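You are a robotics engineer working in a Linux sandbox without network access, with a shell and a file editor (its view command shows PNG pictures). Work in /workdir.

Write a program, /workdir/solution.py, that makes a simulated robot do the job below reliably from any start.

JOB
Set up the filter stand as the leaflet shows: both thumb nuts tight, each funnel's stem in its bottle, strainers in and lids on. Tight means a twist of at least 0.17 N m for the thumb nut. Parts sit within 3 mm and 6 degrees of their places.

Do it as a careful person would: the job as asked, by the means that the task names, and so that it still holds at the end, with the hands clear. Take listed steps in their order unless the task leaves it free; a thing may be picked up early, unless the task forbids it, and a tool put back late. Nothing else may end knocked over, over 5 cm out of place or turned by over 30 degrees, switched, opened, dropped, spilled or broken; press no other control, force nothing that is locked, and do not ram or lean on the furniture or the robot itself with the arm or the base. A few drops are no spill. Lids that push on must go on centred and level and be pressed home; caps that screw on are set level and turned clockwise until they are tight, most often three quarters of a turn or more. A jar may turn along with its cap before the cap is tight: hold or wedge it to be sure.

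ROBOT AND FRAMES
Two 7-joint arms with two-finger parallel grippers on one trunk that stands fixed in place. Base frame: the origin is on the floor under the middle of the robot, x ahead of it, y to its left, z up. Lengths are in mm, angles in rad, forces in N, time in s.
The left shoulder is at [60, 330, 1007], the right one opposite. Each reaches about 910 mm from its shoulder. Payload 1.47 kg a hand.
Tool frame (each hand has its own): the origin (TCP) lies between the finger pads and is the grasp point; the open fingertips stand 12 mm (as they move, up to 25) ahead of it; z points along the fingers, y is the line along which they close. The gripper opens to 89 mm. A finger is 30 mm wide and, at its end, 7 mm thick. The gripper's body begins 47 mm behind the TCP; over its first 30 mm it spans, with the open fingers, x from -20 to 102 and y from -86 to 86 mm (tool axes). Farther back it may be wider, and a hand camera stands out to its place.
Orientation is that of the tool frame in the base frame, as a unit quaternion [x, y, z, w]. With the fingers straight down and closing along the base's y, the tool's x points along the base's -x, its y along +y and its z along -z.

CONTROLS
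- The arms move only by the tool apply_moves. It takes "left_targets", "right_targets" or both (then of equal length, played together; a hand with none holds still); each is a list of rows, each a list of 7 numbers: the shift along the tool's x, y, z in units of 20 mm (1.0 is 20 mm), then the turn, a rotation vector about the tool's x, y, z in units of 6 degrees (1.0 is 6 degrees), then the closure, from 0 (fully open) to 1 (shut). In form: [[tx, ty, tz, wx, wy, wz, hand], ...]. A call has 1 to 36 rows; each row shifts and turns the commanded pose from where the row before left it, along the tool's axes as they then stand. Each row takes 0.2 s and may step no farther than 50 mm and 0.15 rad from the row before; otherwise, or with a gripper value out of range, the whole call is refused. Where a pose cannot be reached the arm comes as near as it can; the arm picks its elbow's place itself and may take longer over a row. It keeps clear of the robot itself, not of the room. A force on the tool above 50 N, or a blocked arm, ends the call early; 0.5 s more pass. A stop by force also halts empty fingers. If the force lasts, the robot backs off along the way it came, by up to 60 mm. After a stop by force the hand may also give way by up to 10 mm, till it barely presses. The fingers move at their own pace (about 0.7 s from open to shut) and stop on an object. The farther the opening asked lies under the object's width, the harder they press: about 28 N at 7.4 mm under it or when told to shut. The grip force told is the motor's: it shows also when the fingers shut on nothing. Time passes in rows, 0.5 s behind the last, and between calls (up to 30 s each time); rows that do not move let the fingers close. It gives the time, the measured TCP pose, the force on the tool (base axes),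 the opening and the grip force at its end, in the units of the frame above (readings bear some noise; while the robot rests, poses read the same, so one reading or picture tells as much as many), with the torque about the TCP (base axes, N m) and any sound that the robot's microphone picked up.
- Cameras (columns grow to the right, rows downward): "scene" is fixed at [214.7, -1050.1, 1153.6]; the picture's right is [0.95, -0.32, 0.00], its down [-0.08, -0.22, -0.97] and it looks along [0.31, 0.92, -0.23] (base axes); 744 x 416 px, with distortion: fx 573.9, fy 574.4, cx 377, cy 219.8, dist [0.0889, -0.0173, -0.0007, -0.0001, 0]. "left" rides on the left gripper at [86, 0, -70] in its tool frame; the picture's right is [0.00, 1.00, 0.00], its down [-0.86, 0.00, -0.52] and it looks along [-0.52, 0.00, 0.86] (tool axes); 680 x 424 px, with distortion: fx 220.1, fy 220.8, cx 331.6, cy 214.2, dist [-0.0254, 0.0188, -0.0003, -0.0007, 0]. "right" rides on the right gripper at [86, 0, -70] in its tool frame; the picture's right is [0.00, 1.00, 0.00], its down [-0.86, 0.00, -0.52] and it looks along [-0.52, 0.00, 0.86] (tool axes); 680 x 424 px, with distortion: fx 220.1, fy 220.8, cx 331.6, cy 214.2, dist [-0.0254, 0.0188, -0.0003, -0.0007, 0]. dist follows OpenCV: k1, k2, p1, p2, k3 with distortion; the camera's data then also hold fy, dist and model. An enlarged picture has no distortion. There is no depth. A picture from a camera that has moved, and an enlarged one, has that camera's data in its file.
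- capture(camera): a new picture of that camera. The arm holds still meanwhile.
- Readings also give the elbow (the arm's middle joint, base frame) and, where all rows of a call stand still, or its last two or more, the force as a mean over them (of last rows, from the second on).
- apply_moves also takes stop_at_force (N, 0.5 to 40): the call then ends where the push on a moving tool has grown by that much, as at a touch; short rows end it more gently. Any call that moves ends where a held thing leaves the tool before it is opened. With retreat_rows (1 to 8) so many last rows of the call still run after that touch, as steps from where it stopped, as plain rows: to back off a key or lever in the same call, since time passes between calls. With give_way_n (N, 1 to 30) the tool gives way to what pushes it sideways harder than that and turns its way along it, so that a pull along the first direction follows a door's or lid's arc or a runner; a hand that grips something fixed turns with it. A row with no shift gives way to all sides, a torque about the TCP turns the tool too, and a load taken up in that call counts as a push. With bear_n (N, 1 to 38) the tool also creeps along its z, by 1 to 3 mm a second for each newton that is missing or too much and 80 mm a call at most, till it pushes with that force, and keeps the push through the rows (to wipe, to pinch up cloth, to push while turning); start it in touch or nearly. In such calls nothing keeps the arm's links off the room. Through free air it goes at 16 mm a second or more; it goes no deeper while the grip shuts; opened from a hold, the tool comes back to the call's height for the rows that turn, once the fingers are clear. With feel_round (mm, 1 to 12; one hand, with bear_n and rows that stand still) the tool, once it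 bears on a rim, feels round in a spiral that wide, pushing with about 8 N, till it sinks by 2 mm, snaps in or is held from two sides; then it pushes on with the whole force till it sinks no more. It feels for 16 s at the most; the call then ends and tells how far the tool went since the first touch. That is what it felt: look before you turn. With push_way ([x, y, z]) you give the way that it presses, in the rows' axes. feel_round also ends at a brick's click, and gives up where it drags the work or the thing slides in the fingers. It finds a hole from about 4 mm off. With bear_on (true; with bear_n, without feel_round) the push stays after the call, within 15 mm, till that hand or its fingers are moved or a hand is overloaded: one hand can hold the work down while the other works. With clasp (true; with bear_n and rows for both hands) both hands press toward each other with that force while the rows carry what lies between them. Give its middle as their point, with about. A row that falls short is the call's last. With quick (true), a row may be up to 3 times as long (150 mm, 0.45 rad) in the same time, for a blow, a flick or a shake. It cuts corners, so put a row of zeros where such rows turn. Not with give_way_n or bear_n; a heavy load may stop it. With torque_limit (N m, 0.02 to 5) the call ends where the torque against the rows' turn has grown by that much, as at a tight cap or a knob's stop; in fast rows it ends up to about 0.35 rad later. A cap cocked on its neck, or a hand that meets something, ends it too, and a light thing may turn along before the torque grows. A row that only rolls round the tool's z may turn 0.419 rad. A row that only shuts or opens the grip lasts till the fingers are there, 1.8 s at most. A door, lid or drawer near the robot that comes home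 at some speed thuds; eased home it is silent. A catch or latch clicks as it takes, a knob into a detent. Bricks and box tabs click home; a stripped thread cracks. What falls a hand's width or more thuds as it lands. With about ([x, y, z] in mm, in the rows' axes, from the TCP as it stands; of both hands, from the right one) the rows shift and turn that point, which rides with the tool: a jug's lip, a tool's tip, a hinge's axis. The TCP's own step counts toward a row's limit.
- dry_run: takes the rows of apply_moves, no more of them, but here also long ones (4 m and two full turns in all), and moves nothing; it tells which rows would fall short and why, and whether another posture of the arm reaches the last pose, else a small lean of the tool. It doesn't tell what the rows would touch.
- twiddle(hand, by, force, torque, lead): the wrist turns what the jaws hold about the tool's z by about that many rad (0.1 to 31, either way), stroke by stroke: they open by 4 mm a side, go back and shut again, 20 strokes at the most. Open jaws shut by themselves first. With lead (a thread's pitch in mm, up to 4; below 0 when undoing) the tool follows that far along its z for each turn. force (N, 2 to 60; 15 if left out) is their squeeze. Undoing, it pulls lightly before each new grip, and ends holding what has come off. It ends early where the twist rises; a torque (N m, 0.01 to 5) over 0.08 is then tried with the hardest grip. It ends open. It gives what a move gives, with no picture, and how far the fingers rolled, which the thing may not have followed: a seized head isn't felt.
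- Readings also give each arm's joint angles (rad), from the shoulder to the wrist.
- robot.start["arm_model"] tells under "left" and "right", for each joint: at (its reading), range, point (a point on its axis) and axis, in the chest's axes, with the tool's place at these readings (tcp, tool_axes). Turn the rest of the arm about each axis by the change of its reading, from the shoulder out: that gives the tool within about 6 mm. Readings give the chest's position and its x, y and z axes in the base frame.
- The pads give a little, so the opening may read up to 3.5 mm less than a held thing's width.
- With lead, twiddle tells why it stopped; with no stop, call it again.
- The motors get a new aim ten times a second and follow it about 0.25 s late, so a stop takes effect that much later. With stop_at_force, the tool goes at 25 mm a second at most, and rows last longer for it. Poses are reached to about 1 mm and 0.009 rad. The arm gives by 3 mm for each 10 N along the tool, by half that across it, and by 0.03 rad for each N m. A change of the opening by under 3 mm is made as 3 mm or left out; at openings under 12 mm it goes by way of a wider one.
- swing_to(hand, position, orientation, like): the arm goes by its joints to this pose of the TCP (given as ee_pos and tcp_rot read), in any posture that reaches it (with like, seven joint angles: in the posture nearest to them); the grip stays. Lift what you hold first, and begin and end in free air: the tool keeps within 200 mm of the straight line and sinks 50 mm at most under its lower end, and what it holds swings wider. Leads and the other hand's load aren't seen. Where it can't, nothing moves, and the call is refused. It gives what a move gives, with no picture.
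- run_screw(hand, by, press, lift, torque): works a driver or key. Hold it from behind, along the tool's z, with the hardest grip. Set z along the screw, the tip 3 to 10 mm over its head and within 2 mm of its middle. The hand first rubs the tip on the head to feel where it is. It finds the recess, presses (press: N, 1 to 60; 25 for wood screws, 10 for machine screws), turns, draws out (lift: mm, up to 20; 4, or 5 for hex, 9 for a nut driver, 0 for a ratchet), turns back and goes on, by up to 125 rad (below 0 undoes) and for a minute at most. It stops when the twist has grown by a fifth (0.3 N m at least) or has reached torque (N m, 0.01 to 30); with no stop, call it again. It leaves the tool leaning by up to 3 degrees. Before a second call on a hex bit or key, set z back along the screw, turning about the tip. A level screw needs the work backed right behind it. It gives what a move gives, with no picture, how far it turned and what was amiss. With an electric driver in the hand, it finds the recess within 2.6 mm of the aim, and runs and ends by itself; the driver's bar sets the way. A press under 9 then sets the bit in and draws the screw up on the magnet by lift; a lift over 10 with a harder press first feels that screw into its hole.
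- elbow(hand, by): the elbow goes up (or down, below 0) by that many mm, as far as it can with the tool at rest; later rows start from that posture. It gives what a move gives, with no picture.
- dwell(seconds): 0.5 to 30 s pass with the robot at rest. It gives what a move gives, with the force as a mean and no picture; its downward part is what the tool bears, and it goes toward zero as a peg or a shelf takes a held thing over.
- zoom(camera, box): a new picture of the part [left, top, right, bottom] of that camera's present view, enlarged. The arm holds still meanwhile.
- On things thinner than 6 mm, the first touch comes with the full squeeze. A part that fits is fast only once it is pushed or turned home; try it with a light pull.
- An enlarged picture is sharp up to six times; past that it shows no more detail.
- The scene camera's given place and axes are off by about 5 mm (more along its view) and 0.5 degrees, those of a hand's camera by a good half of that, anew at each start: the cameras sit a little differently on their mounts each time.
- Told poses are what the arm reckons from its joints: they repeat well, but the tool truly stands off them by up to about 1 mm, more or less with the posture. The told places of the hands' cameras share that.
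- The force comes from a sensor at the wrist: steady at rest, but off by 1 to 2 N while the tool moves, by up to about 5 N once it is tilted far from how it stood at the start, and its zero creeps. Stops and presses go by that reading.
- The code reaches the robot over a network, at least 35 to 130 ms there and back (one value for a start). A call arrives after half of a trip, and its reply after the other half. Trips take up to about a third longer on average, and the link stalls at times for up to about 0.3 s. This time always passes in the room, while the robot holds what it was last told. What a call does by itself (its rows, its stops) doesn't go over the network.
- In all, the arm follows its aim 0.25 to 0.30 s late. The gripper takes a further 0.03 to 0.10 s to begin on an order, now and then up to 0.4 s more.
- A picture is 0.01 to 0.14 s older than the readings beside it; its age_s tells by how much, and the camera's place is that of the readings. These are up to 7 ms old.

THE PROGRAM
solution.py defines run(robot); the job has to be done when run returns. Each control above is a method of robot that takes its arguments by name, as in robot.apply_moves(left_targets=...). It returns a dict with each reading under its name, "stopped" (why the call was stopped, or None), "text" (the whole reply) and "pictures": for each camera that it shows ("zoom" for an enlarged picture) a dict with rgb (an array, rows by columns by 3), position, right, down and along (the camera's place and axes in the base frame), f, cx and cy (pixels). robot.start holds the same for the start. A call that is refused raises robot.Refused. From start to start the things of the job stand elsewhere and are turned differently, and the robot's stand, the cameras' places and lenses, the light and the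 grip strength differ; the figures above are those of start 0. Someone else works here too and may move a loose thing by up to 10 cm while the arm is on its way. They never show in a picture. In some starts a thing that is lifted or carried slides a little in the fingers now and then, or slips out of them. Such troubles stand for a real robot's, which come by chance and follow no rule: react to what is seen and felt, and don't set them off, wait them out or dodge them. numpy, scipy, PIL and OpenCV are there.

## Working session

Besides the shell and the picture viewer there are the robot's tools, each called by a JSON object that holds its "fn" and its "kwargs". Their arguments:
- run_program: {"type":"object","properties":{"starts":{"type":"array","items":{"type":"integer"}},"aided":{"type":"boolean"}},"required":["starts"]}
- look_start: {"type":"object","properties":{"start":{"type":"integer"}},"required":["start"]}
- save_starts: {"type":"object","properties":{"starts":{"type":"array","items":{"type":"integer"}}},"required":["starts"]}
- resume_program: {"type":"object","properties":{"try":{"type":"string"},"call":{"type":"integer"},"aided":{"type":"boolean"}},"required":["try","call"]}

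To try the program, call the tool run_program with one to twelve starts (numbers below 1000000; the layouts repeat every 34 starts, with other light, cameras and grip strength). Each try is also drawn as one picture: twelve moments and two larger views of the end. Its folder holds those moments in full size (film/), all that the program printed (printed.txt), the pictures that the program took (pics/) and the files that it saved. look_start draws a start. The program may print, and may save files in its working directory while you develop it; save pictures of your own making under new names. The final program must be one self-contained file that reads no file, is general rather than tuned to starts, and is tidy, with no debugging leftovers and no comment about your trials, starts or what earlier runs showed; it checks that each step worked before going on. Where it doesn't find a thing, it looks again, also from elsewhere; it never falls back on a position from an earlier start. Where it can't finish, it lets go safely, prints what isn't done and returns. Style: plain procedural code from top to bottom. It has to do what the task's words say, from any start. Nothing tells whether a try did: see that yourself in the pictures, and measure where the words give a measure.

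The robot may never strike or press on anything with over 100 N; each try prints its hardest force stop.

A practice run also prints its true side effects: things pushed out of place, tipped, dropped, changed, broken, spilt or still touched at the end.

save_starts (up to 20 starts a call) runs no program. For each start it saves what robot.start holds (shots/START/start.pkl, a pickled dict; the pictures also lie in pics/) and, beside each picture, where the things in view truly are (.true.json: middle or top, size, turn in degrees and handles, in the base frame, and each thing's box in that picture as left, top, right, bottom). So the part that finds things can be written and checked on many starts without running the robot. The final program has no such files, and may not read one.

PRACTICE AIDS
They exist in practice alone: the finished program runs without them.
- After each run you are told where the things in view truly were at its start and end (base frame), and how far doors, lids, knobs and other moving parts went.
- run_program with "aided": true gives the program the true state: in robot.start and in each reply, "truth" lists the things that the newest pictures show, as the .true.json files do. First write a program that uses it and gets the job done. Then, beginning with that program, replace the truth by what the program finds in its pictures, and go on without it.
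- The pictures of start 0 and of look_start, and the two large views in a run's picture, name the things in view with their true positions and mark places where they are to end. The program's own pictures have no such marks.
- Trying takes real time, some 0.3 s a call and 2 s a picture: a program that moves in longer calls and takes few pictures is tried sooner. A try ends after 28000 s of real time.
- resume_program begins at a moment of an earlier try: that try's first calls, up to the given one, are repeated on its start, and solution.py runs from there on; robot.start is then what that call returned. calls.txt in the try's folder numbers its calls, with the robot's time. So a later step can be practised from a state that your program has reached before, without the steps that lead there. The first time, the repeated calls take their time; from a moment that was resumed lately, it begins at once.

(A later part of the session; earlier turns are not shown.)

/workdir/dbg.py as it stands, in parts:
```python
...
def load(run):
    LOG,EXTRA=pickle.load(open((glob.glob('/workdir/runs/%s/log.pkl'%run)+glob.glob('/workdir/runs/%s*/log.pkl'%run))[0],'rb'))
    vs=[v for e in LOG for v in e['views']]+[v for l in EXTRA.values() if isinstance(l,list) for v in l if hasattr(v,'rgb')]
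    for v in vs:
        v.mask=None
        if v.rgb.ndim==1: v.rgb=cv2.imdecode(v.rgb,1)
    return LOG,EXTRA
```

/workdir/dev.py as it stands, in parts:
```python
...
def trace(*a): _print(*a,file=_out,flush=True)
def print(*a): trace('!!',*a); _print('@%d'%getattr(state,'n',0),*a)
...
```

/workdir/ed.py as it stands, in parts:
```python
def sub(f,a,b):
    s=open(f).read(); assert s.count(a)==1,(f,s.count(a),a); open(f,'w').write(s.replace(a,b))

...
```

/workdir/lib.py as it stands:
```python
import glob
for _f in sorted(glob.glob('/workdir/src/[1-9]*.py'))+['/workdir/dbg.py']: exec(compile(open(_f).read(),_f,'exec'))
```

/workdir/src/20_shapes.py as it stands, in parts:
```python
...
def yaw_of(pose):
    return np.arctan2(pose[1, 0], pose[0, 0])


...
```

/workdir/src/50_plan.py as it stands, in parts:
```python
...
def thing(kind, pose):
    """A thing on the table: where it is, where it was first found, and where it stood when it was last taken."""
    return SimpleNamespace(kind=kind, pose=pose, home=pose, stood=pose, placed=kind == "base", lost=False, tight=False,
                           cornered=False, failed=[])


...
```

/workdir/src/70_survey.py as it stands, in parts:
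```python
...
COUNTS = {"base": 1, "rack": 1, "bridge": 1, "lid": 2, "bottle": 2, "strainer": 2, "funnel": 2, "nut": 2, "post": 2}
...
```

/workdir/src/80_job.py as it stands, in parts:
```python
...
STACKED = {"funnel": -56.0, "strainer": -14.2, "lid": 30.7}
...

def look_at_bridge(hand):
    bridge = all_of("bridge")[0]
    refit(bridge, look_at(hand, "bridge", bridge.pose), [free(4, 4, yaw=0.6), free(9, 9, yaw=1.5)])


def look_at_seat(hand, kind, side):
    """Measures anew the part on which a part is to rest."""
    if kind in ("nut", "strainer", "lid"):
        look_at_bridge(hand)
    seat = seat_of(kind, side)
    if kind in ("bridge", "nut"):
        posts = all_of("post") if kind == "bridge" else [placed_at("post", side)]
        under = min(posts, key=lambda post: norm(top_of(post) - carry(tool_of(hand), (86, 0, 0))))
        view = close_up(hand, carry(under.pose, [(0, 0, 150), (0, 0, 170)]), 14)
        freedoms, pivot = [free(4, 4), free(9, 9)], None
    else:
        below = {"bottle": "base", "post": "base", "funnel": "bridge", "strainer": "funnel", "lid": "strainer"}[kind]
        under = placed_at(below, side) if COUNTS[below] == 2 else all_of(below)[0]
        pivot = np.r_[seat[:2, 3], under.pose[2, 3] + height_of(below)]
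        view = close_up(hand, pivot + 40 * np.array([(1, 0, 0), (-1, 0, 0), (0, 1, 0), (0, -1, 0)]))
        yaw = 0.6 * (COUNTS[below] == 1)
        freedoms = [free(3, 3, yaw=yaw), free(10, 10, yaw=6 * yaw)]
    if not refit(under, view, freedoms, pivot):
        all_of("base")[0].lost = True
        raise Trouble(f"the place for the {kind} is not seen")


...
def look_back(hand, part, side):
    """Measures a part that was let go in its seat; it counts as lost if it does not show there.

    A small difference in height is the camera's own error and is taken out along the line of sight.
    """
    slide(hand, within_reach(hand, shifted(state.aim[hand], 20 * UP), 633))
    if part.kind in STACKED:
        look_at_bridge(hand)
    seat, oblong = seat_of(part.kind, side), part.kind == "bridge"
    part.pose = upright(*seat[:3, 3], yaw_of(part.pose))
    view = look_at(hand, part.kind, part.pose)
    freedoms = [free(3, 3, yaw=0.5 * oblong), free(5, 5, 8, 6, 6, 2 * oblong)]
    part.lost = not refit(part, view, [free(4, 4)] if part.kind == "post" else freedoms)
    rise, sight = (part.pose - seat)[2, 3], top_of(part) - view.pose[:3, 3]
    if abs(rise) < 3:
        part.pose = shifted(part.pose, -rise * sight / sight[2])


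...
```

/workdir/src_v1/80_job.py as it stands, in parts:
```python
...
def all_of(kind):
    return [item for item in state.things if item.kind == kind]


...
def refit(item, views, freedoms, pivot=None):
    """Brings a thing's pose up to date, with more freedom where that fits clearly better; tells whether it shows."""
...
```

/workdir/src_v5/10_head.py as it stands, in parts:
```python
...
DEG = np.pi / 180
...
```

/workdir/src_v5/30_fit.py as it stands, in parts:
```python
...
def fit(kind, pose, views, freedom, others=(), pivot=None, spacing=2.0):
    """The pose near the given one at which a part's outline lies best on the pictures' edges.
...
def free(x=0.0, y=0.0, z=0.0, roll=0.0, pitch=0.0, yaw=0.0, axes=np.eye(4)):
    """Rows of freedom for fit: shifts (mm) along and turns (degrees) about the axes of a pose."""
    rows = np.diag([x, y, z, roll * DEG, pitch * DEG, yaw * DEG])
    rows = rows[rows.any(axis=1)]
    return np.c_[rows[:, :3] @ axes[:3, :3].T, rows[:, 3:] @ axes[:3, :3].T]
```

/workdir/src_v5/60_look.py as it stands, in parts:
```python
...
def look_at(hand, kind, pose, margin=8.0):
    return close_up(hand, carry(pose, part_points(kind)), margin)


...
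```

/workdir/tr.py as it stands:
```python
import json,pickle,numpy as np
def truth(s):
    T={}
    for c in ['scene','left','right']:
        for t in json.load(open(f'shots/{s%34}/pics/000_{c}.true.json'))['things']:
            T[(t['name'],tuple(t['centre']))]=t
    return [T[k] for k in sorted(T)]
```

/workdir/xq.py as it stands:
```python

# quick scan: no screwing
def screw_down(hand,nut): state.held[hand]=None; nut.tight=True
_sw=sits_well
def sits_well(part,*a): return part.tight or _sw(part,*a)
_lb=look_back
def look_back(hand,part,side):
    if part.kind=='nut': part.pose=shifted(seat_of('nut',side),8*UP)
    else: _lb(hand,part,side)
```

```bash
cd /workdir; cat > t73.py <<'EOF'
import glob,re,numpy as np
for d in sorted(glob.glob('runs/05[3-9]*')+glob.glob('runs/06*')):
    try: t=open(d+'/trace.txt').read()
    except: continue
    cal=re.findall(r'fit(\d+) @\d+ calibrate fingers .* d (\[.*\]) s ([\d.]+)',t)
    hand=None; Y={'left':[],'right':[]}
    for l in t.split('\n'):
        m=re.match(r' grip (left|right)',l)
        if m: hand=m.group(1)
        m=re.match(r' inhand \[([^\]]*)\]',l)
        if m and hand: Y[hand].append(float(m.group(1).split()[1]))
    print(d[5:],' '.join('%s %.1f'%(h[0],np.median(v)) for h,v in Y.items() if v),[(c[0],re.sub(' +',' ',c[1]),c[2]) for c in cal])
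EOF
python3 t73.py
```

```text
053_start173 l 0.8 r -0.6 [('0', '[-0.4 -3.3 4.2]', '0.90'), ('1', '[-0.6 -0.8 -1.7]', '0.86')]
053_start174 l 0.3 r -0.6 [('0', '[-2.5 -1.8 -2.3]', '0.81'), ('1', '[ 1.7 -2.1 0.3]', '0.88')]
053_start175 l 0.9 r 1.1 [('0', '[-0.1 1.6 0.3]', '0.87'), ('1', '[-0.8 3.7 -2.2]', '0.90')]
053_start176 l -0.6 r -1.2 [('0', '[ 2.2 -0.6 -1.2]', '0.86'), ('1', '[ 2.1 1.5 -5.4]', '0.78')]
053_start177 l 1.3 r 0.2 [('0', '[-1.2 -0.5 5.7]', '0.87'), ('1', '[-1.5 2.1 3.1]', '0.77')]
053_start178 l 1.0 r 1.1 [('0', '[-0.4 1.6 2. ]', '0.88'), ('1', '[ 1.4 2.3 -4.3]', '0.84')]
054_start173 l 0.8 r -0.8 [('0', '[-0.4 -3.3 4.2]', '0.90'), ('1', '[-0.7 -0.7 -1.8]', '0.86')]
054_start176 l -0.7 r -1.0 [('0', '[ 2.3 -0.7 -1.1]', '0.85'), ('1', '[ 2.1 1.5 -5.5]', '0.79')]
054_start179 l -1.0 r -0.5 [('0', '[ 0.1 2. -0.6]', '0.86'), ('1', '[ 0.3 -0.1 0.3]', '0.85')]
054_start180 l -0.8 r 0.0 [('0', '[-2.6 2.5 0.3]', '0.82'), ('1', '[-2.8 -2.5 0.6]', '0.82')]
054_start181 l 0.2 r 0.7 [('0', '[-1.7 0.6 -2. ]', '0.87'), ('1', '[-0.1 0.6 -3.9]', '0.82')]
054_start182 l 0.8 r 1.1 [('0', '[0.2 1.8 3.2]', '0.87'), ('1', '[-1.3 4.3 -4.5]', '0.84')]
055_start180 l -0.6 r 0.1 []
056_start180  []
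057_start180 l -0.1 r -0.3 []
058_start183 l -0.5 r -0.5 [('0', '[3.4 0.9 0.1]', '0.85'), ('1', '[-0.2 3.6 3.8]', '0.88')]
058_start184 l 0.2 r 0.2 [('0', '[-2.1 0.8 -0.3]', '0.84'), ('1', '[-1.2 0.8 -1.1]', '0.85')]
058_start185 l -0.2 r 0.5 [('0', '[-1.7 2.2 -2.9]', '0.83'), ('1', '[-2.5 0.1 -2.9]', '0.83')]
058_start186 l 0.3 r 1.2 [('0', '[ 0.6 2.9 -1.1]', '0.89'), ('1', '[-0.9 1.5 0.4]', '0.81')]
058_start187 l 1.7 r 0.8 [('0', '[ 1.2 2.1 -3.9]', '0.80'), ('1', '[-0. 0.8 2.4]', '0.81')]
058_start188 l -0.7 r -0.6 [('0', '[-1.9 -3.4 -1.5]', '0.89'), ('1', '[-1. -1.1 -1. ]', '0.84')]
059_start189 l 0.8 r 0.5 [('0', '[-1.3 0.8 -0.9]', '0.86'), ('1', '[ 0.8 -0.6 -2.1]', '0.86')]
059_start190 l 0.4 r 0.9 [('0', '[-1.8 2.8 2.1]', '0.85'), ('1', '[ 0.1 -0.4 -2.7]', '0.81')]
059_start191 l -0.4 r -0.8 [('0', '[ 1.9 -2.9 -5.7]', '0.88'), ('1', '[1.2 0.3 4.3]', '0.77')]
059_start192 l -0.5 r -1.1 [('0', '[ 3.6 -1.2 -1. ]', '0.87'), ('1', '[ 0.7 1.8 -5.4]', '0.86')]
059_start193 l -1.2 r -1.1 [('0', '[-0.3 0.4 -4.1]', '0.83'), ('1', '[-0.6 -3.4 0.6]', '0.76')]
059_start194 l 1.1 r 0.9 [('0', '[-1.4 1.2 -0.6]', '0.79'), ('1', '[3.8 2.5 8.3]', '0.89')]
060_start194 l 1.0 []
061_start195 l -0.9 r 0.1 [('0', '[-0.6 -1.4 1.6]', '0.90'), ('1', '[ 0.6 -0.6 -0.9]', '0.84')]
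061_start196 l -0.1 r -1.2 [('0', '[ 1.3 -1.8 2.2]', '0.87'), ('1', '[ 0.4 -0.3 -5.2]', '0.76')]
061_start197 l -1.1 r -1.3 [('0', '[-1.5 1.6 5. ]', '0.85'), ('1', '[ 0.8 -0.8 0.7]', '0.84')]
061_start198 l 1.2 r -0.1 [('0', '[0.8 0.9 2.4]', '0.83'), ('1', '[1.5 3. 0.5]', '0.82')]
061_start199 l 1.0 r 1.1 [('0', '[2.1 3.8 0.3]', '0.87'), ('1', '[-1.3 1.3 -5.1]', '0.84')]
061_start200 l -1.5 r -0.8 [('0', '[1.4 1.9 0.1]', '0.87'), ('1', '[ 0.2 -0.4 -4.3]', '0.77')]
062_start201 l -2.0 r -1.9 [('0', '[-0.4 -0.1 -3.1]', '0.88'), ('1', '[ 0.1 1.7 -1.6]', '0.80')]
062_start202 l 0.7 r 1.2 [('0', '[-0.9 1.3 1.7]', '0.83'), ('1', '[-2.1 3.4 0.2]', '0.86')]
062_start203 l 2.1 r 1.3 [('0', '[ 0.2 0.9 10.7]', '0.88'), ('1', '[-0.3 1.6 -4.9]', '0.79')]
062_start204 l 0.1 r 1.2 [('0', '[-2.6 -0.7 0.8]', '0.90'), ('1', '[-0.1 -0.4 3.6]', '0.79')]
062_start205 l 1.5 r 1.2 [('0', '[ 1.6 2.8 -0.9]', '0.87'), ('1', '[ 2.8 1.4 -2.6]', '0.81')]
062_start206 l 0.1 r 0.4 [('0', '[-1.2 2.7 7.6]', '0.86'), ('1', '[1.8 2. 0.1]', '0.83')]
063_start207 l 1.4 r 1.3 [('0', '[0.4 1.1 4.8]', '0.89'), ('1', '[-0.7 -4. -3. ]', '0.77')]
063_start208 l 0.1 r 1.2 [('0', '[-2.1 3.1 4.1]', '0.81'), ('1', '[-2.4 -0.6 -1. ]', '0.79')]
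063_start209 l -0.2 r -1.2 [('0', '[ 1. -0.5 2.6]', '0.84'), ('1', '[-0.4 -1.7 -0.9]', '0.86')]
063_start210 l -1.2 r -0.5 [('0', '[-3.6 0.3 -3.5]', '0.86'), ('1', '[-3.2 0. -0.1]', '0.80')]
063_start211 l -1.5 r -1.2 [('0', '[ 2.7 2.6 -0.6]', '0.86'), ('1', '[-0. 2.4 -2.1]', '0.79')]
063_start212 l 0.1 r -0.3 [('0', '[ 0.6 3.7 -2.4]', '0.85'), ('1', '[-0.7 0.8 -2.9]', '0.81')]
064_start212 l 0.1 r 0.0 [('0', '[ 0.6 3.7 -2.4]', '0.85'), ('1', '[-0.7 0.8 -3. ]', '0.81')]
064_start213 l -1.3 r -0.5 [('0', '[-1.4 -1.3 -2. ]', '0.85'), ('1', '[ 1.1 0.1 -0.2]', '0.80')]
064_start214 l 1.9 r 0.6 [('0', '[2.3 1. 3.4]', '0.89'), ('1', '[ 2.1 4.9 -1.8]', '0.83')]
064_start215 l -0.3 r 0.6 [('0', '[ 3. -1.1 1.1]', '0.86'), ('1', '[-0.2 1.3 4.9]', '0.89')]
064_start216 l -1.2 r -1.3 [('0', '[-0.9 -1.3 4.7]', '0.90'), ('1', '[ 1.6 -1.3 -0.5]', '0.81')]
064_start229 l 1.1 r 1.7 [('0', '[ 0. 3. -5.4]', '0.86'), ('1', '[-1.2 0.3 0.4]', '0.83')]
065_start217 l 0.6 r -0.2 [('0', '[ 0.4 -0.6 2.4]', '0.89'), ('1', '[ 0.1 2.6 -1.3]', '0.76')]
065_start218 l 0.7 r -0.6 [('0', '[ 2.3 -0.7 3.6]', '0.88'), ('1', '[-2.2 -1.6 1.8]', '0.86')]
065_start219 l 0.1 r 1.1 [('0', '[0.2 1. 4.1]', '0.87'), ('1', '[0.1 0.8 3.6]', '0.79')]
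065_start220 l 0.9 r 0.2 [('0', '[ 3.6 0.2 -1.9]', '0.88'), ('1', '[-0.1 4.6 2.5]', '0.90')]
065_start221 l -1.5 r -1.8 [('0', '[-1.1 0. -3.6]', '0.84'), ('1', '[ 0.2 -0.6 1.3]', '0.83')]
065_start246 l -0.5 r -0.7 [('0', '[ 0.9 -0.5 -6.8]', '0.86'), ('1', '[0.6 0.8 3. ]', '0.84')]
```

```bash
cd /workdir; cat > t73.py <<'EOF'
import glob,re,numpy as np
R=[]
for d in sorted(glob.glob('runs/05[3-9]*')+glob.glob('runs/06*')):
    try: t=open(d+'/trace.txt').read()
    except: continue
    cal=re.findall(r'fit(\d+) @\d+ calibrate fingers .* d (\[.*\]) s ([\d.]+)',t)
    if len(cal)!=2: continue
    hand=None; Y={'left':[],'right':[]}; Z={'left':[],'right':[]}; last=None
    for l in t.split('\n'):
        m=re.match(r' grip (left|right)',l)
        if m: hand=m.group(1)
        m=re.match(r' inhand \[([^\]]*)\]',l)
        if m and hand: Y[hand].append(float(m.group(1).split()[1]))
        m=re.match(r'  fit\d+ @(\d+) (seen_loose|look_back) (bottle|lid|funnel|strainer|nut) \[([^\]]*)\].* s ([\d.]+)',l)
        if m and hand:
            if last==m.group(1):
                z=float(m.group(4).split()[2]); k=m.group(3)
                ref={'bottle':(740,758),'lid':(740,923.2),'funnel':(740,750,836.5),'strainer':(740,778,878.3),'nut':(766,)}[k]
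                dz=min((z-r for r in ref),key=abs)
                if abs(dz)<4.5: Z[hand].append((k[0],dz))
            last=m.group(1)
    s=d[5:]
    for h,c in zip(Y,cal):
        if Y[h] and Z[h]:
            z=[v for _,v in Z[h]]; s+='  %s y %+.1f z %+.1f (sd %.1f)'%(h[0],np.median(Y[h]),np.median(z),np.std(z)); R.append((h=='left',np.median(Y[h]),np.median(z),*map(float,c[1].strip('[]').split())))
    print(s)
R=np.array(R); print(R.mean(0).round(2),R.std(0).round(2)); print(np.corrcoef(np.c_[R,abs(R[:,1])].T).round(2))
EOF
python3 t73.py
```

```text
053_start173  l y +0.8 z +1.3 (sd 0.5)  r y -0.6 z +0.5 (sd 0.7)
053_start174  l y +0.3 z +0.1 (sd 0.2)  r y -0.6 z +0.2 (sd 0.6)
053_start175  l y +0.9 z +0.4 (sd 0.7)  r y +1.1 z +1.4 (sd 0.4)
053_start176  l y -0.6 z +1.0 (sd 0.6)  r y -1.2 z +0.3 (sd 0.7)
053_start177  l y +1.3 z -0.5 (sd 0.6)  r y +0.2 z +0.6 (sd 0.6)
053_start178  l y +1.0 z -0.3 (sd 0.5)  r y +1.1 z -0.5 (sd 0.7)
054_start173  l y +0.8 z +1.4 (sd 0.5)  r y -0.8 z +0.5 (sd 0.2)
054_start176  l y -0.7 z +0.8 (sd 0.5)  r y -1.0 z +0.5 (sd 0.3)
054_start179  l y -1.0 z +0.1 (sd 0.5)  r y -0.5 z +0.5 (sd 0.3)
054_start180  l y -0.8 z +1.4 (sd 0.5)  r y +0.0 z +1.3 (sd 0.1)
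054_start181  l y +0.2 z +1.7 (sd 0.7)  r y +0.7 z +0.2 (sd 0.6)
054_start182  l y +0.8 z +0.4 (sd 0.6)  r y +1.1 z +0.2 (sd 0.6)
058_start183  l y -0.5 z +0.8 (sd 0.5)  r y -0.5 z +1.1 (sd 0.5)
058_start184  l y +0.2 z +0.8 (sd 0.6)  r y +0.2 z +1.2 (sd 0.8)
058_start185  l y -0.2 z +0.4 (sd 0.2)  r y +0.5 z +0.8 (sd 0.5)
058_start186  l y +0.3 z +1.1 (sd 0.8)  r y +1.2 z -0.9 (sd 0.5)
058_start187  l y +1.7 z +1.7 (sd 0.7)  r y +0.8 z -0.5 (sd 0.5)
058_start188  l y -0.7 z +0.7 (sd 0.7)  r y -0.6 z +0.5 (sd 0.3)
059_start189  l y +0.8 z -0.2 (sd 1.5)  r y +0.5 z +0.1 (sd 0.3)
059_start190  l y +0.4 z +2.0 (sd 0.8)  r y +0.9 z +0.9 (sd 0.2)
059_start191  l y -0.4 z -0.1 (sd 0.7)  r y -0.8 z +0.0 (sd 0.4)
059_start192  l y -0.5 z +0.9 (sd 1.4)  r y -1.1 z +0.2 (sd 1.1)
059_start193  l y -1.2 z +0.9 (sd 0.5)  r y -1.1 z +0.5 (sd 0.5)
059_start194  l y +1.1 z +0.3 (sd 0.4)  r y +0.9 z +1.3 (sd 0.3)
061_start195  l y -0.9 z +0.2 (sd 0.5)  r y +0.1 z +0.4 (sd 0.5)
061_start196  l y -0.1 z -0.3 (sd 0.5)  r y -1.2 z -0.8 (sd 0.7)
061_start197  l y -1.1 z +1.2 (sd 1.5)  r y -1.3 z +0.6 (sd 0.5)
061_start198  l y +1.2 z +0.8 (sd 0.6)
061_start199  l y +1.0 z -1.2 (sd 0.7)  r y +1.1 z -0.3 (sd 0.2)
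061_start200  l y -1.5 z +0.2 (sd 0.7)  r y -0.8 z +0.5 (sd 0.3)
062_start201  l y -2.0 z +1.0 (sd 0.4)  r y -1.9 z +0.1 (sd 0.6)
062_start202  l y +0.7 z +0.4 (sd 0.2)  r y +1.2 z +0.6 (sd 0.9)
062_start203  l y +2.1 z +0.1 (sd 0.6)  r y +1.3 z -0.2 (sd 0.7)
062_start204  l y +0.1 z +0.7 (sd 0.6)  r y +1.2 z -0.3 (sd 0.3)
062_start205  l y +1.5 z +0.3 (sd 0.7)  r y +1.2 z +0.5 (sd 0.5)
062_start206  l y +0.1 z +0.7 (sd 0.6)  r y +0.4 z -0.4 (sd 0.3)
063_start207  l y +1.4 z +0.5 (sd 0.6)  r y +1.3 z +0.4 (sd 0.3)
063_start208  l y +0.1 z +1.9 (sd 0.5)  r y +1.2 z -0.1 (sd 1.0)
063_start209  l y -0.2 z +0.2 (sd 0.5)  r y -1.2 z +1.3 (sd 0.3)
063_start210  l y -1.2 z -2.2 (sd 0.5)  r y -0.5 z -0.6 (sd 0.3)
063_start211  l y -1.5 z +0.1 (sd 0.6)  r y -1.2 z -0.2 (sd 0.6)
063_start212  l y +0.1 z -0.0 (sd 0.3)  r y -0.3 z +0.6 (sd 0.6)
064_start212  l y +0.1 z -0.1 (sd 0.8)  r y +0.0 z +0.1 (sd 0.5)
064_start213  l y -1.3 z -0.4 (sd 0.6)  r y -0.5 z +0.0 (sd 0.3)
064_start214  l y +1.9 z +2.4 (sd 0.7)  r y +0.6 z +0.9 (sd 0.2)
064_start215  l y -0.3 z +0.2 (sd 0.6)  r y +0.6 z +1.7 (sd 0.5)
064_start216  l y -1.2 z +0.2 (sd 0.7)  r y -1.3 z +0.1 (sd 0.5)
064_start229  l y +1.1 z +0.9 (sd 0.7)  r y +1.7 z -0.1 (sd 0.4)
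065_start217  l y +0.6 z +0.3 (sd 1.6)  r y -0.2 z +0.0 (sd 0.5)
065_start218  l y +0.7 z +0.8 (sd 0.5)  r y -0.6 z -0.4 (sd 0.5)
065_start219  l y +0.1 z +0.3 (sd 0.3)  r y +1.1 z -0.3 (sd 0.5)
065_start220  l y +0.9 z +0.2 (sd 0.7)  r y +0.2 z +0.5 (sd 0.5)
065_start221  l y -1.5 z -0.0 (sd 0.5)  r y -1.8 z +0.8 (sd 0.5)
065_start246  l y -0.5 z +0.2 (sd 0.5)  r y -0.7 z +0.4 (sd 0.5)
[ 0.5   0.04  0.41  0.02  0.62 -0.15] [0.5  0.96 0.68 1.58 1.86 3.27]
[[ 1.    0.04  0.13  0.05 -0.01  0.18 -0.03]
 [ 0.04  1.    0.06 -0.01  0.23  0.22  0.03]
 [ 0.13  0.06  1.    0.04  0.04  0.19 -0.11]
 [ 0.05 -0.01  0.04  1.    0.08 -0.01  0.12]
 [-0.01  0.23  0.04  0.08  1.   -0.01  0.  ]
 [ 0.18  0.22  0.19 -0.01 -0.01  1.   -0.03]
 [-0.03  0.03 -0.11  0.12  0.   -0.03  1.  ]]
```

```bash
cd /workdir; cat > t74.py <<'EOF'
exec(open('t30.py').read().split("if __name__")[0])
import re
for run in sys.argv[1:]:
    LOG,_=load(run); t=open(glob.glob('runs/%s*/trace.txt'%run)[0]).read(); seen=set(); print(run)
    for i,n,fn in re.findall(r'fit(\d+) @(\d+) (look_at_bridge|look_at_seat) bridge',t):
        if n in seen: continue
        seen.add(n); e=LOG[int(i)]; others=[thing(o.kind,o.pose) for o in e['others']]
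        out=''
        for ways in (free(4,4,yaw=0.6),free(4,4,3,yaw=0.6)):
            p,s,w=fit('bridge',e['start'],e['views'],ways,others,e['k']['pivot'])
            out+='  %s %.2f s %.2f'%(p[:3,3].round(1),yaw_of(p)/DEG,s)
        print(n,fn[8:],out)
EOF
python3 t74.py 064_start214 063_start210 058_start187 065_start219
```

```text
064_start214
174 bridge   [615.4 197.8 892.5] 175.57 s 0.46  [617.3 197.7 894.3] 175.58 s 0.60
203 bridge   [619.5 197.6 892.5] 175.48 s 0.58  [619.2 197.7 893.1] 175.47 s 0.63
234 seat   [615.9 197.7 892.5] 175.50 s 0.37  [616.9 197.6 894.5] 175.53 s 0.72
245 bridge   [616.8 198.  892.5] 175.52 s 0.30  [617.  197.8 894.7] 175.53 s 0.57
256 seat   [616.6 197.6 892.5] 175.48 s 0.44  [617.1 197.6 894.4] 175.49 s 0.73
265 bridge   [617.4 197.6 892.5] 175.53 s 0.34  [617.4 197.7 894.9] 175.50 s 0.59
276 seat   [616.8 197.4 892.5] 175.40 s 0.50  [617.  197.4 894.4] 175.40 s 0.75
286 bridge   [615.1 197.7 892.5] 175.45 s 0.36  [617.2 197.5 894.7] 175.47 s 0.56
302 seat   [616.7 197.6 892.5] 175.44 s 0.49  [617.  197.5 894.5] 175.44 s 0.80
311 bridge   [619.2 197.7 892.5] 175.29 s 0.40  [618.2 197.7 894.9] 175.34 s 0.51
322 seat   [615.9 197.7 892.5] 175.87 s 0.43  [616.8 197.4 894.6] 175.48 s 0.76
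330 bridge   [615.1 197.9 892.5] 175.37 s 0.43  [616.3 197.8 893.9] 175.39 s 0.59
343 bridge   [617.2 197.6 892.5] 175.77 s 0.39  [617.3 197.6 894.5] 175.58 s 0.40
353 bridge   [617.4 197.7 892.5] 175.55 s 0.45  [617.5 197.6 894.5] 175.53 s 0.64
364 bridge   [617.  197.6 892.5] 175.67 s 0.46  [617.  197.8 894.6] 175.46 s 0.45
372 bridge   [617.1 197.8 892.5] 175.61 s 0.46  [617.1 197.9 894.4] 175.48 s 0.49
381 bridge   [617.3 197.9 892.5] 175.51 s 0.44  [617.2 197.8 894.5] 175.50 s 0.64
392 bridge   [621.  197.5 892.5] 175.60 s 0.37  [619.2 197.5 894.4] 175.49 s 0.53
402 bridge   [614.9 198.1 892.5] 175.44 s 0.45  [616.9 197.8 894.3] 175.43 s 0.68
430 bridge   [621.4 197.5 892.5] 175.57 s 0.41  [620.3 197.5 893.9] 175.55 s 0.43
438 bridge   [618.7 197.7 892.5] 175.48 s 0.53  [618.2 197.7 893.5] 175.47 s 0.53
449 bridge   [618.8 197.9 892.5] 175.42 s 0.49  [617.7 197.9 894.5] 175.44 s 0.68
463 bridge   [617.4 197.8 892.5] 175.54 s 0.39  [617.5 197.7 894.7] 175.53 s 0.61
471 bridge   [617.3 197.7 892.5] 175.42 s 0.42  [617.4 197.5 895. ] 175.52 s 0.71
488 bridge   [615.2 197.9 892.5] 175.60 s 0.52  [616.  197.8 894.5] 175.48 s 0.72
498 bridge   [615.8 197.8 892.5] 175.50 s 0.52  [616.8 197.6 894.2] 175.48 s 0.72
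063_start210
156 bridge   [576.7  84.7 892.5] 101.62 s 0.48  [576.8  84.7 892.8] 101.61 s 0.48
185 bridge   [576.7  84.6 892.5] 101.30 s 0.40  [576.7  83.4 890.9] 101.32 s 0.61
212 seat   [577.3  81.9 892.5] 101.13 s 0.39  [577.1  82.6 890.2] 101.18 s 0.75
221 bridge   [577.7  81.3 892.5] 101.45 s 0.34  [577.5  82.1 891. ] 101.18 s 0.50
234 seat   [576.8  81.6 892.5] 101.42 s 0.40  [576.6  82.7 890.2] 101.29 s 0.71
243 bridge   [576.8  81.  892.5] 101.00 s 0.39  [576.9  83.  890. ] 101.22 s 0.59
257 bridge   [577.6  82.7 892.5] 101.21 s 0.57  [577.2  82.6 890.4] 101.19 s 0.68
269 bridge   [577.7  83.  892.5] 101.22 s 0.57  [577.3  82.8 890.3] 101.20 s 0.72
280 bridge   [577.4  82.9 892.5] 101.22 s 0.48  [577.2  82.6 890.4] 101.18 s 0.57
289 bridge   [577.7  83.1 892.5] 101.22 s 0.58  [577.4  82.8 890.3] 101.21 s 0.70
305 bridge   [577.3  83.8 892.5] 101.32 s 0.42  [577.6  81.9 889.3] 101.17 s 0.58
316 bridge   [577.7  84.  892.5] 100.95 s 0.53  [577.8  82.9 890.6] 101.11 s 0.58
329 bridge   [577.6  83.  892.5] 101.21 s 0.58  [577.2  82.9 890.5] 101.20 s 0.70
339 bridge   [577.5  83.2 892.5] 101.21 s 0.56  [577.   83.1 890.3] 101.20 s 0.69
359 bridge   [577.   84.4 892.5] 101.45 s 0.53  [577.   84.4 892.5] 101.45 s 0.53
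368 bridge   [576.9  84.3 892.5] 101.43 s 0.56  [576.9  84.4 892.3] 101.43 s 0.57
387 bridge   [577.6  84.2 892.5] 101.14 s 0.54  [577.2  82.8 890.4] 101.16 s 0.64
398 bridge   [577.6  84.1 892.5] 101.17 s 0.54  [577.2  82.7 890.3] 101.17 s 0.66
409 bridge   [577.2  84.1 892.5] 101.20 s 0.54  [577.1  83.  890.6] 101.20 s 0.67
421 bridge   [577.5  84.2 892.5] 101.20 s 0.57  [577.3  83.  890.5] 101.20 s 0.71
058_start187
161 bridge   [669.7   1.6 892.5] 105.52 s 0.50  [669.8   1.6 892.8] 105.48 s 0.50
454 bridge   [669.   -0.1 892.5] 105.03 s 0.46  [669.1  -0.1 891.3] 105.07 s 0.50
640 seat   [671.1   3.3 892.5] 105.00 s 0.64  [671.    3.2 893.7] 105.17 s 0.73
651 bridge   [669.    4.3 892.5] 105.27 s 0.41  [669.6   2.9 894.6] 105.28 s 0.55
669 seat   [670.5   1.  892.5] 105.01 s 0.62  [670.4   1.  891.7] 105.08 s 0.65
679 bridge   [670.    1.  892.5] 105.33 s 0.57  [670.    1.1 892.2] 105.33 s 0.57
696 seat   [669.1   3.5 892.5] 105.24 s 0.57  [669.1   3.3 893.9] 105.27 s 0.73
706 bridge   [668.4   1.7 892.5] 105.25 s 0.53  [668.3   2.4 894. ] 105.25 s 0.51
717 seat   [667.2   3.2 892.5] 105.06 s 0.58  [667.6   2.8 893.9] 105.26 s 0.74
725 bridge   [667.1   4.2 892.5] 105.16 s 0.44  [667.6   2.5 894.3] 105.17 s 0.51
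740 bridge   [668.5   0.8 892.5] 105.33 s 0.46  [668.5   0.9 892.3] 105.33 s 0.47
751 bridge   [668.2   0.5 892.5] 105.28 s 0.52  [668.1   0.7 891.9] 105.29 s 0.55
768 bridge   [667.7   0.5 892.5] 104.92 s 0.38  [667.7   1.6 894.6] 105.02 s 0.39
777 bridge   [667.8   0.4 892.5] 105.16 s 0.53  [667.8   1.4 894.2] 105.16 s 0.63
789 bridge   [667.8   0.2 892.5] 105.09 s 0.61  [667.7   0.5 893.1] 105.10 s 0.60
799 bridge   [668.2   0.6 892.5] 104.86 s 0.38  [668.2   1.8 894.6] 105.08 s 0.43
847 bridge   [668.2   0.7 892.5] 105.24 s 0.63  [668.1   0.7 892.3] 105.24 s 0.64
858 bridge   [668.2   0.5 892.5] 105.25 s 0.58  [668.1   0.5 892. ] 105.25 s 0.63
879 bridge   [667.9   0.2 892.5] 104.96 s 0.40  [667.9   1.5 894.8] 105.06 s 0.44
889 bridge   [667.5   0.6 892.5] 105.16 s 0.50  [667.6   1.6 894.3] 105.19 s 0.57
065_start219
200 bridge   [616.7 -92.5 892.5] -95.10 s 0.49  [616.7 -92.6 892.4] -95.11 s 0.49
219 bridge   [616.5 -92.3 892.5] -95.02 s 0.39  [616.7 -92.2 893.4] -95.06 s 0.46
244 seat   [614.4 -93.2 892.5] -95.24 s 0.74  [614.4 -93.2 892.5] -95.24 s 0.74
254 bridge   [614.4 -93.6 892.5] -95.43 s 0.49  [614.3 -93.7 892.2] -95.44 s 0.49
271 seat   [614.6 -93.1 892.5] -95.35 s 0.74  [614.6 -93.1 892.3] -95.37 s 0.75
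281 bridge   [614.6 -93.3 892.5] -95.37 s 0.56  [614.6 -93.3 892.5] -95.37 s 0.56
296 bridge   [614.6 -93.5 892.5] -95.50 s 0.40  [614.5 -93.6 892.1] -95.52 s 0.41
306 bridge   [614.5 -93.5 892.5] -95.51 s 0.59  [614.3 -93.8 891.9] -95.52 s 0.62
342 bridge   [614.9 -93.2 892.5] -95.38 s 0.57  [614.9 -93.9 890.9] -95.48 s 0.61
352 bridge   [614.9 -93.4 892.5] -95.49 s 0.57  [615.  -93.3 892.9] -95.51 s 0.58
370 bridge   [616.4 -92.9 892.5] -95.19 s 0.65  [616.3 -93.  892.2] -95.19 s 0.66
380 bridge   [616.5 -93.1 892.5] -95.19 s 0.66  [616.4 -93.1 892.3] -95.19 s 0.68
391 bridge   [616.6 -92.4 892.5] -95.06 s 0.49  [616.7 -93.  893.3] -95.09 s 0.50
404 bridge   [616.3 -92.8 892.5] -95.20 s 0.53  [616.4 -92.9 892.7] -95.20 s 0.53
```

```bash
cd /workdir; cp -r src src_v6; python3 - <<'EOF'
from ed import sub
sub('src/80_job.py','''def look_at_bridge(hand):
    bridge = all_of("bridge")[0]
    refit(bridge, look_at(hand, "bridge", bridge.pose), [free(4, 4, yaw=0.6), free(9, 9, yaw=1.5)])
''','''def look_at_bridge(hand, kind):
    """Measures the bridge; for a stacked part also its height, so that the camera's own error is the same in both."""
    bridge, rise = all_of("bridge")[0], 3 * (kind in STACKED)
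    refit(bridge, look_at(hand, "bridge", bridge.pose), [free(4, 4, rise, yaw=0.6), free(9, 9, rise, yaw=1.5)])
''')
sub('src/80_job.py','''    if kind in ("nut", "strainer", "lid"):
        look_at_bridge(hand)
''','''    if kind in ("nut", "strainer", "lid"):
        look_at_bridge(hand, kind)
''')
sub('src/80_job.py','''        yaw = 0.6 * (COUNTS[below] == 1)
        freedoms = [free(3, 3, yaw=yaw), free(10, 10, yaw=6 * yaw)]
''','''        rise, yaw = 3 * (below == "bridge"), 0.6 * (COUNTS[below] == 1)
        freedoms = [free(3, 3, rise, yaw=yaw), free(10, 10, rise, yaw=6 * yaw)]
''')
sub('src/80_job.py','''    if part.kind in STACKED:
        look_at_bridge(hand)
''','''    if part.kind in STACKED:
        look_at_bridge(hand, part.kind)
''')
EOF
./build.sh; python3 lint.py; ./build.sh dev xq.py
```

```text
1993 solution.py
2099 solution.py
```

{"fn": "run_program", "kwargs": {"starts": [214,210,187,173,201,222]}}

```text
start 214: the program ran to its end; ended at 552 s after 408 calls; force stops 0; side effects: none; picture: runs/066_start214/film.png
truly, at the start (base frame, mm): filter stand base middle [617.0, 200.0, 752.0], turned 176.0 degrees; funnel bridge middle [422.0, 21.0, 755.0], turned -83.0 degrees; square post middle [665.0, -75.0, 831.0], turned -52.0 degrees; catch bottle middle [703.0, 73.0, 786.0], turned -146.0 degrees; plastic funnel middle [783.0, 375.0, 781.0], turned 132.0 degrees; cone strainer middle [572.0, 534.0, 765.0], turned 134.0 degrees; strainer lid middle [457.0, 367.0, 754.0], turned 73.0 degrees; square post middle [702.0, -122.0, 831.0], turned -52.0 degrees; catch bottle middle [499.0, -169.0, 786.0], turned 8.0 degrees; plastic funnel middle [556.0, 64.0, 781.0], turned -27.0 degrees; cone strainer middle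 [567.0, 324.0, 803.0], turned -87.0 degrees; strainer lid middle [425.0, 278.0, 754.0], turned -98.0 degrees; thumb nut middle [628.0, -104.0, 772.0], turned -52.0 degrees; thumb nut middle [665.0, -151.0, 772.0], turned -52.0 degrees; bridge rest middle [450.0, 100.0, 745.0], turned -90.0 degrees; post block middle [667.0, -112.0, 756.0], turned -52.0 degrees
truly, at the end (base frame, mm): filter stand base middle [617.0, 200.0, 752.0], turned 176.0 degrees; funnel bridge middle [618.0, 200.0, 899.0], turned -5.0 degrees; square post middle [705.0, 193.0, 831.0], turned -5.0 degrees; catch bottle middle [653.0, 197.0, 804.0], turned -95.0 degrees; plastic funnel middle [582.0, 202.0, 878.0], turned 129.0 degrees; cone strainer middle [582.0, 202.0, 904.0], turned 175.0 degrees; strainer lid middle [582.0, 203.0, 938.0], turned 19.0 degrees; square post middle [529.0, 207.0, 831.0], turned -4.0 degrees; catch bottle middle [582.0, 203.0, 804.0], turned 69.0 degrees; plastic funnel middle [653.0, 196.0, 878.0], turned 40.0 degrees; cone strainer middle [654.0, 196.0, 904.0], turned -107.0 degrees; strainer lid middle [655.0, 197.0, 938.0], turned -47.0 degrees; thumb nut middle [705.0, 193.0, 919.0], turned 33.0 degrees; thumb nut middle [529.0, 207.0, 919.0], turned 34.0 degrees; tube connector middle [420.0, -363.0, 746.0], turned 180.0 degrees; amber feed bottle middle [625.0, -435.0, 795.0], turned -90.0 degrees
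@404 The filter stand is set up.

start 210: the program ran to its end; ended at 492 s after 374 calls; force stops 0; side effects: none; picture: runs/066_start210/film.png
truly, at the start (base frame, mm): filter stand base middle [577.0, 82.0, 752.0], turned -79.0 degrees; funnel bridge middle [385.0, 165.0, 746.0], turned 92.0 degrees; square post middle [658.0, -139.0, 831.0], turned -102.0 degrees; catch bottle middle [492.0, -203.0, 786.0], turned -72.0 degrees; plastic funnel middle [719.0, 153.0, 781.0], turned -154.0 degrees; cone strainer middle [814.0, 398.0, 765.0], turned -110.0 degrees; strainer lid middle [484.0, 398.0, 754.0], turned 167.0 degrees; square post middle [645.0, -197.0, 831.0], turned -102.0 degrees; catch bottle middle [477.0, -99.0, 786.0], turned 71.0 degrees; plastic funnel middle [535.0, 511.0, 781.0], turned 125.0 degrees; cone strainer middle [570.0, 310.0, 803.0], turned -90.0 degrees; strainer lid middle [474.0, 290.0, 754.0], turned -82.0 degrees; thumb nut middle [612.0, -129.0, 772.0], turned -102.0 degrees; thumb nut middle [599.0, -187.0, 772.0], turned -102.0 degrees; bridge rest middle [450.0, 100.0, 745.0], turned -90.0 degrees; funnel rack middle [610.0, 350.0, 779.0], turned -90.0 degrees
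truly, at the end (base frame, mm): filter stand base middle [577.0, 82.0, 752.0], turned -79.0 degrees; funnel bridge middle [576.0, 82.0, 899.0], turned 101.0 degrees; square post middle [594.0, -4.0, 831.0], turned -79.0 degrees; catch bottle middle [570.0, 119.0, 804.0], turned -1.0 degrees; plastic funnel middle [583.0, 46.0, 878.0], turned 122.0 degrees; cone strainer middle [570.0, 117.0, 904.0], turned -142.0 degrees; strainer lid middle [569.0, 116.0, 938.0], turned 138.0 degrees; square post middle [560.0, 168.0, 831.0], turned -79.0 degrees; catch bottle middle [584.0, 47.0, 804.0], turned 43.0 degrees; plastic funnel middle [569.0, 117.0, 878.0], turned 0.0 degrees; cone strainer middle [583.0, 46.0, 904.0], turned -124.0 degrees; strainer lid middle [583.0, 46.0, 938.0], turned -80.0 degrees; thumb nut middle [594.0, -4.0, 919.0], turned -44.0 degrees; thumb nut middle [560.0, 168.0, 919.0], turned -33.0 degrees; tube connector middle [420.0, -363.0, 746.0], turned 180.0 degrees; amber feed bottle middle [625.0, -435.0, 795.0], turned -90.0 degrees
@370 The filter stand is set up.

start 187: the program ran to its end; ended at 583 s after 400 calls; force stops 0; side effects: none; picture: runs/066_start187/film.png
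truly, at the start (base frame, mm): filter stand base middle [669.0, 3.0, 752.0], turned 106.0 degrees; funnel bridge middle [427.0, 30.0, 756.0], turned -95.0 degrees; square post middle [686.0, -178.0, 831.0], turned -101.0 degrees; catch bottle middle [520.0, -77.0, 786.0], turned -145.0 degrees; plastic funnel middle [693.0, 409.0, 781.0], turned 66.0 degrees; cone strainer middle [560.0, 258.0, 803.0], turned -92.0 degrees; strainer lid middle [391.0, 226.0, 754.0], turned -87.0 degrees; square post middle [675.0, -237.0, 831.0], turned -101.0 degrees; catch bottle middle [521.0, -339.0, 786.0], turned 180.0 degrees; plastic funnel middle [529.0, 416.0, 781.0], turned -61.0 degrees; cone strainer middle [536.0, 55.0, 765.0], turned -63.0 degrees; strainer lid middle [467.0, 234.0, 754.0], turned 172.0 degrees; thumb nut middle [640.0, -169.0, 772.0], turned -101.0 degrees; thumb nut middle [628.0, -228.0, 772.0], turned -101.0 degrees; bridge rest middle [450.0, 50.0, 745.0], turned -90.0 degrees; post block middle [659.0, -203.0, 756.0], turned -101.0 degrees
truly, at the end (base frame, mm): filter stand base middle [669.0, 3.0, 752.0], turned 106.0 degrees; funnel bridge middle [670.0, 2.0, 899.0], turned -74.0 degrees; square post middle [693.0, -82.0, 831.0], turned -164.0 degrees; catch bottle middle [680.0, -32.0, 804.0], turned -123.0 degrees; plastic funnel middle [679.0, -32.0, 878.0], turned 16.0 degrees; cone strainer middle [660.0, 37.0, 904.0], turned -111.0 degrees; strainer lid middle [661.0, 37.0, 938.0], turned -56.0 degrees; square post middle [646.0, 88.0, 831.0], turned -75.0 degrees; catch bottle middle [660.0, 38.0, 804.0], turned -95.0 degrees; plastic funnel middle [660.0, 37.0, 878.0], turned -7.0 degrees; cone strainer middle [680.0, -32.0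, 904.0], turned -119.0 degrees; strainer lid middle [680.0, -32.0, 938.0], turned -158.0 degrees; thumb nut middle [693.0, -82.0, 919.0], turned -54.0 degrees; thumb nut middle [646.0, 88.0, 919.0], turned -10.0 degrees; tube connector middle [420.0, -413.0, 746.0], turned 180.0 degrees; tube connector middle [457.0, -391.0, 746.0], turned 180.0 degrees
@199 With a funnel: the funnel is not where it was seen.
@227 found funnel [564. 432. 757.] lean 70
@260 With a funnel: the funnel is not where it was seen.
@268 found funnel [556. 442. 757.] lean 70
@396 The filter stand is set up.

start 173: the program ran to its end; ended at 522 s after 369 calls; force stops 0; side effects: none; picture: runs/066_start173/film.png
truly, at the start (base frame, mm): filter stand base middle [636.0, 29.0, 752.0], turned 67.0 degrees; funnel bridge middle [435.0, 124.0, 756.0], turned 89.0 degrees; square post middle [537.0, -173.0, 831.0], turned -89.0 degrees; catch bottle middle [464.0, -104.0, 786.0], turned -79.0 degrees; plastic funnel middle [632.0, 337.0, 791.0], turned -89.0 degrees; cone strainer middle [598.0, 471.0, 765.0], turned 65.0 degrees; strainer lid middle [453.0, 340.0, 754.0], turned 9.0 degrees; square post middle [537.0, -233.0, 831.0], turned -89.0 degrees; catch bottle middle [570.0, -313.0, 786.0], turned 113.0 degrees; plastic funnel middle [633.0, 258.0, 791.0], turned -89.0 degrees; cone strainer middle [554.0, 256.0, 803.0], turned -89.0 degrees; strainer lid middle [742.0, 315.0, 754.0], turned -69.0 degrees; thumb nut middle [490.0, -173.0, 772.0], turned -89.0 degrees; thumb nut middle [490.0, -233.0, 772.0], turned -89.0 degrees; funnel rack middle [593.0, 297.0, 779.0], turned -89.0 degrees; post block middle [515.0, -203.0, 756.0], turned -89.0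 degrees
truly, at the end (base frame, mm): filter stand base middle [636.0, 29.0, 752.0], turned 67.0 degrees; funnel bridge middle [637.0, 29.0, 899.0], turned 67.0 degrees; square post middle [671.0, 110.0, 831.0], turned 67.0 degrees; catch bottle middle [651.0, 62.0, 804.0], turned -17.0 degrees; plastic funnel middle [624.0, -4.0, 878.0], turned -172.0 degrees; cone strainer middle [624.0, -4.0, 904.0], turned -48.0 degrees; strainer lid middle [623.0, -4.0, 938.0], turned -19.0 degrees; square post middle [602.0, -52.0, 831.0], turned -23.0 degrees; catch bottle middle [623.0, -3.0, 804.0], turned -175.0 degrees; plastic funnel middle [652.0, 62.0, 878.0], turned -167.0 degrees; cone strainer middle [651.0, 62.0, 904.0], turned -71.0 degrees; strainer lid middle [652.0, 62.0, 938.0], turned -93.0 degrees; thumb nut middle [671.0, 110.0, 919.0], turned -4.0 degrees; thumb nut middle [602.0, -52.0, 919.0], turned -17.0 degrees; tube connector middle [420.0, -413.0, 746.0], turned 180.0 degrees; tube connector middle [457.0, -391.0, 746.0], turned 180.0 degrees
@365 The filter stand is set up.

start 201: the program ran to its end; ended at 498 s after 357 calls; force stops 0; side effects: none; picture: runs/066_start201/film.png
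truly, at the start (base frame, mm): filter stand base middle [679.0, -25.0, 752.0], turned -11.0 degrees; funnel bridge middle [498.0, -53.0, 756.0], turned -86.0 degrees; square post middle [737.0, -240.0, 831.0], turned -71.0 degrees; catch bottle middle [473.0, -219.0, 786.0], turned 11.0 degrees; plastic funnel middle [716.0, 123.0, 781.0], turned 89.0 degrees; cone strainer middle [488.0, 272.0, 765.0], turned -114.0 degrees; strainer lid middle [640.0, 107.0, 754.0], turned -1.0 degrees; square post middle [757.0, -297.0, 831.0], turned -71.0 degrees; catch bottle middle [571.0, -348.0, 786.0], turned -47.0 degrees; plastic funnel middle [700.0, 210.0, 791.0], turned -90.0 degrees; cone strainer middle [809.0, 323.0, 765.0], turned 74.0 degrees; strainer lid middle [472.0, 108.0, 754.0], turned -21.0 degrees; thumb nut middle [693.0, -255.0, 772.0], turned -71.0 degrees; thumb nut middle [712.0, -312.0, 772.0], turned -71.0 degrees; bridge rest middle [498.0, -53.0, 745.0], turned -86.0 degrees; tube connector middle [507.0, -441.0, 746.0], turned 180.0 degrees
truly, at the end (base frame, mm): filter stand base middle [679.0, -25.0, 752.0], turned -11.0 degrees; funnel bridge middle [678.0, -24.0, 899.0], turned 170.0 degrees; square post middle [765.0, -41.0, 831.0], turned -11.0 degrees; catch bottle middle [715.0, -31.0, 804.0], turned -25.0 degrees; plastic funnel middle [713.0, -31.0, 878.0], turned 147.0 degrees; cone strainer middle [643.0, -17.0, 904.0], turned -139.0 degrees; strainer lid middle [714.0, -30.0, 938.0], turned 4.0 degrees; square post middle [592.0, -9.0, 831.0], turned -101.0 degrees; catch bottle middle [644.0, -18.0, 804.0], turned -23.0 degrees; plastic funnel middle [643.0, -18.0, 878.0], turned -86.0 degrees; cone strainer middle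 [714.0, -31.0, 904.0], turned 49.0 degrees; strainer lid middle [643.0, -17.0, 938.0], turned -56.0 degrees; thumb nut middle [765.0, -41.0, 919.0], turned 8.0 degrees; thumb nut middle [592.0, -9.0, 919.0], turned 17.0 degrees; tube connector middle [470.0, -463.0, 746.0], turned 180.0 degrees; tube connector middle [507.0, -441.0, 746.0], turned 180.0 degrees
@353 The filter stand is set up.

start 222: the program ran to its end; ended at 575 s after 415 calls; force stops 0; side effects: none; picture: runs/066_start222/film.png
truly, at the start (base frame, mm): filter stand base middle [630.0, 87.0, 752.0], turned -168.0 degrees; funnel bridge middle [423.0, 31.0, 755.0], turned -65.0 degrees; square post middle [659.0, -162.0, 831.0], turned -121.0 degrees; catch bottle middle [479.0, -299.0, 786.0], turned 131.0 degrees; plastic funnel middle [775.0, 334.0, 781.0], turned -25.0 degrees; cone strainer middle [367.0, 292.0, 765.0], turned 87.0 degrees; strainer lid middle [450.0, 216.0, 754.0], turned -179.0 degrees; square post middle [628.0, -213.0, 831.0], turned -121.0 degrees; catch bottle middle [742.0, -291.0, 786.0], turned 90.0 degrees; plastic funnel middle [650.0, 210.0, 791.0], turned -90.0 degrees; cone strainer middle [657.0, 394.0, 765.0], turned -3.0 degrees; strainer lid middle [479.0, 346.0, 754.0], turned 115.0 degrees; thumb nut middle [619.0, -137.0, 772.0], turned -121.0 degrees; thumb nut middle [588.0, -189.0, 772.0], turned -121.0 degrees; funnel rack middle [610.0, 250.0, 779.0], turned -90.0 degrees; bridge rest middle [450.0, 0.0, 745.0], turned -90.0 degrees
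truly, at the end (base frame, mm): filter stand base middle [630.0, 87.0, 752.0], turned -168.0 degrees; funnel bridge middle [630.0, 87.0, 899.0], turned 12.0 degrees; square post middle [716.0, 105.0, 831.0], turned -78.0 degrees; catch bottle middle [596.0, 79.0, 804.0], turned 144.0 degrees; plastic funnel middle [596.0, 80.0, 878.0], turned -13.0 degrees; cone strainer middle [596.0, 80.0, 904.0], turned 79.0 degrees; strainer lid middle [666.0, 94.0, 938.0], turned -149.0 degrees; square post middle [544.0, 69.0, 831.0], turned -78.0 degrees; catch bottle middle [665.0, 95.0, 804.0], turned 138.0 degrees; plastic funnel middle [665.0, 94.0, 878.0], turned -67.0 degrees; cone strainer middle [666.0, 94.0, 904.0], turned -113.0 degrees; strainer lid middle [595.0, 80.0, 938.0], turned 82.0 degrees; thumb nut middle [716.0, 105.0, 919.0], turned -64.0 degrees; thumb nut middle [544.0, 69.0, 919.0], turned -66.0 degrees; tube connector middle [420.0, -463.0, 746.0], turned 180.0 degrees; tube connector middle [457.0, -441.0, 746.0], turned 180.0 degrees
@69 With a bottle: the bottle is not where it was seen.
@85 found bottle [ 436. -231.  786.] lean 0
@411 The filter stand is set up.
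```

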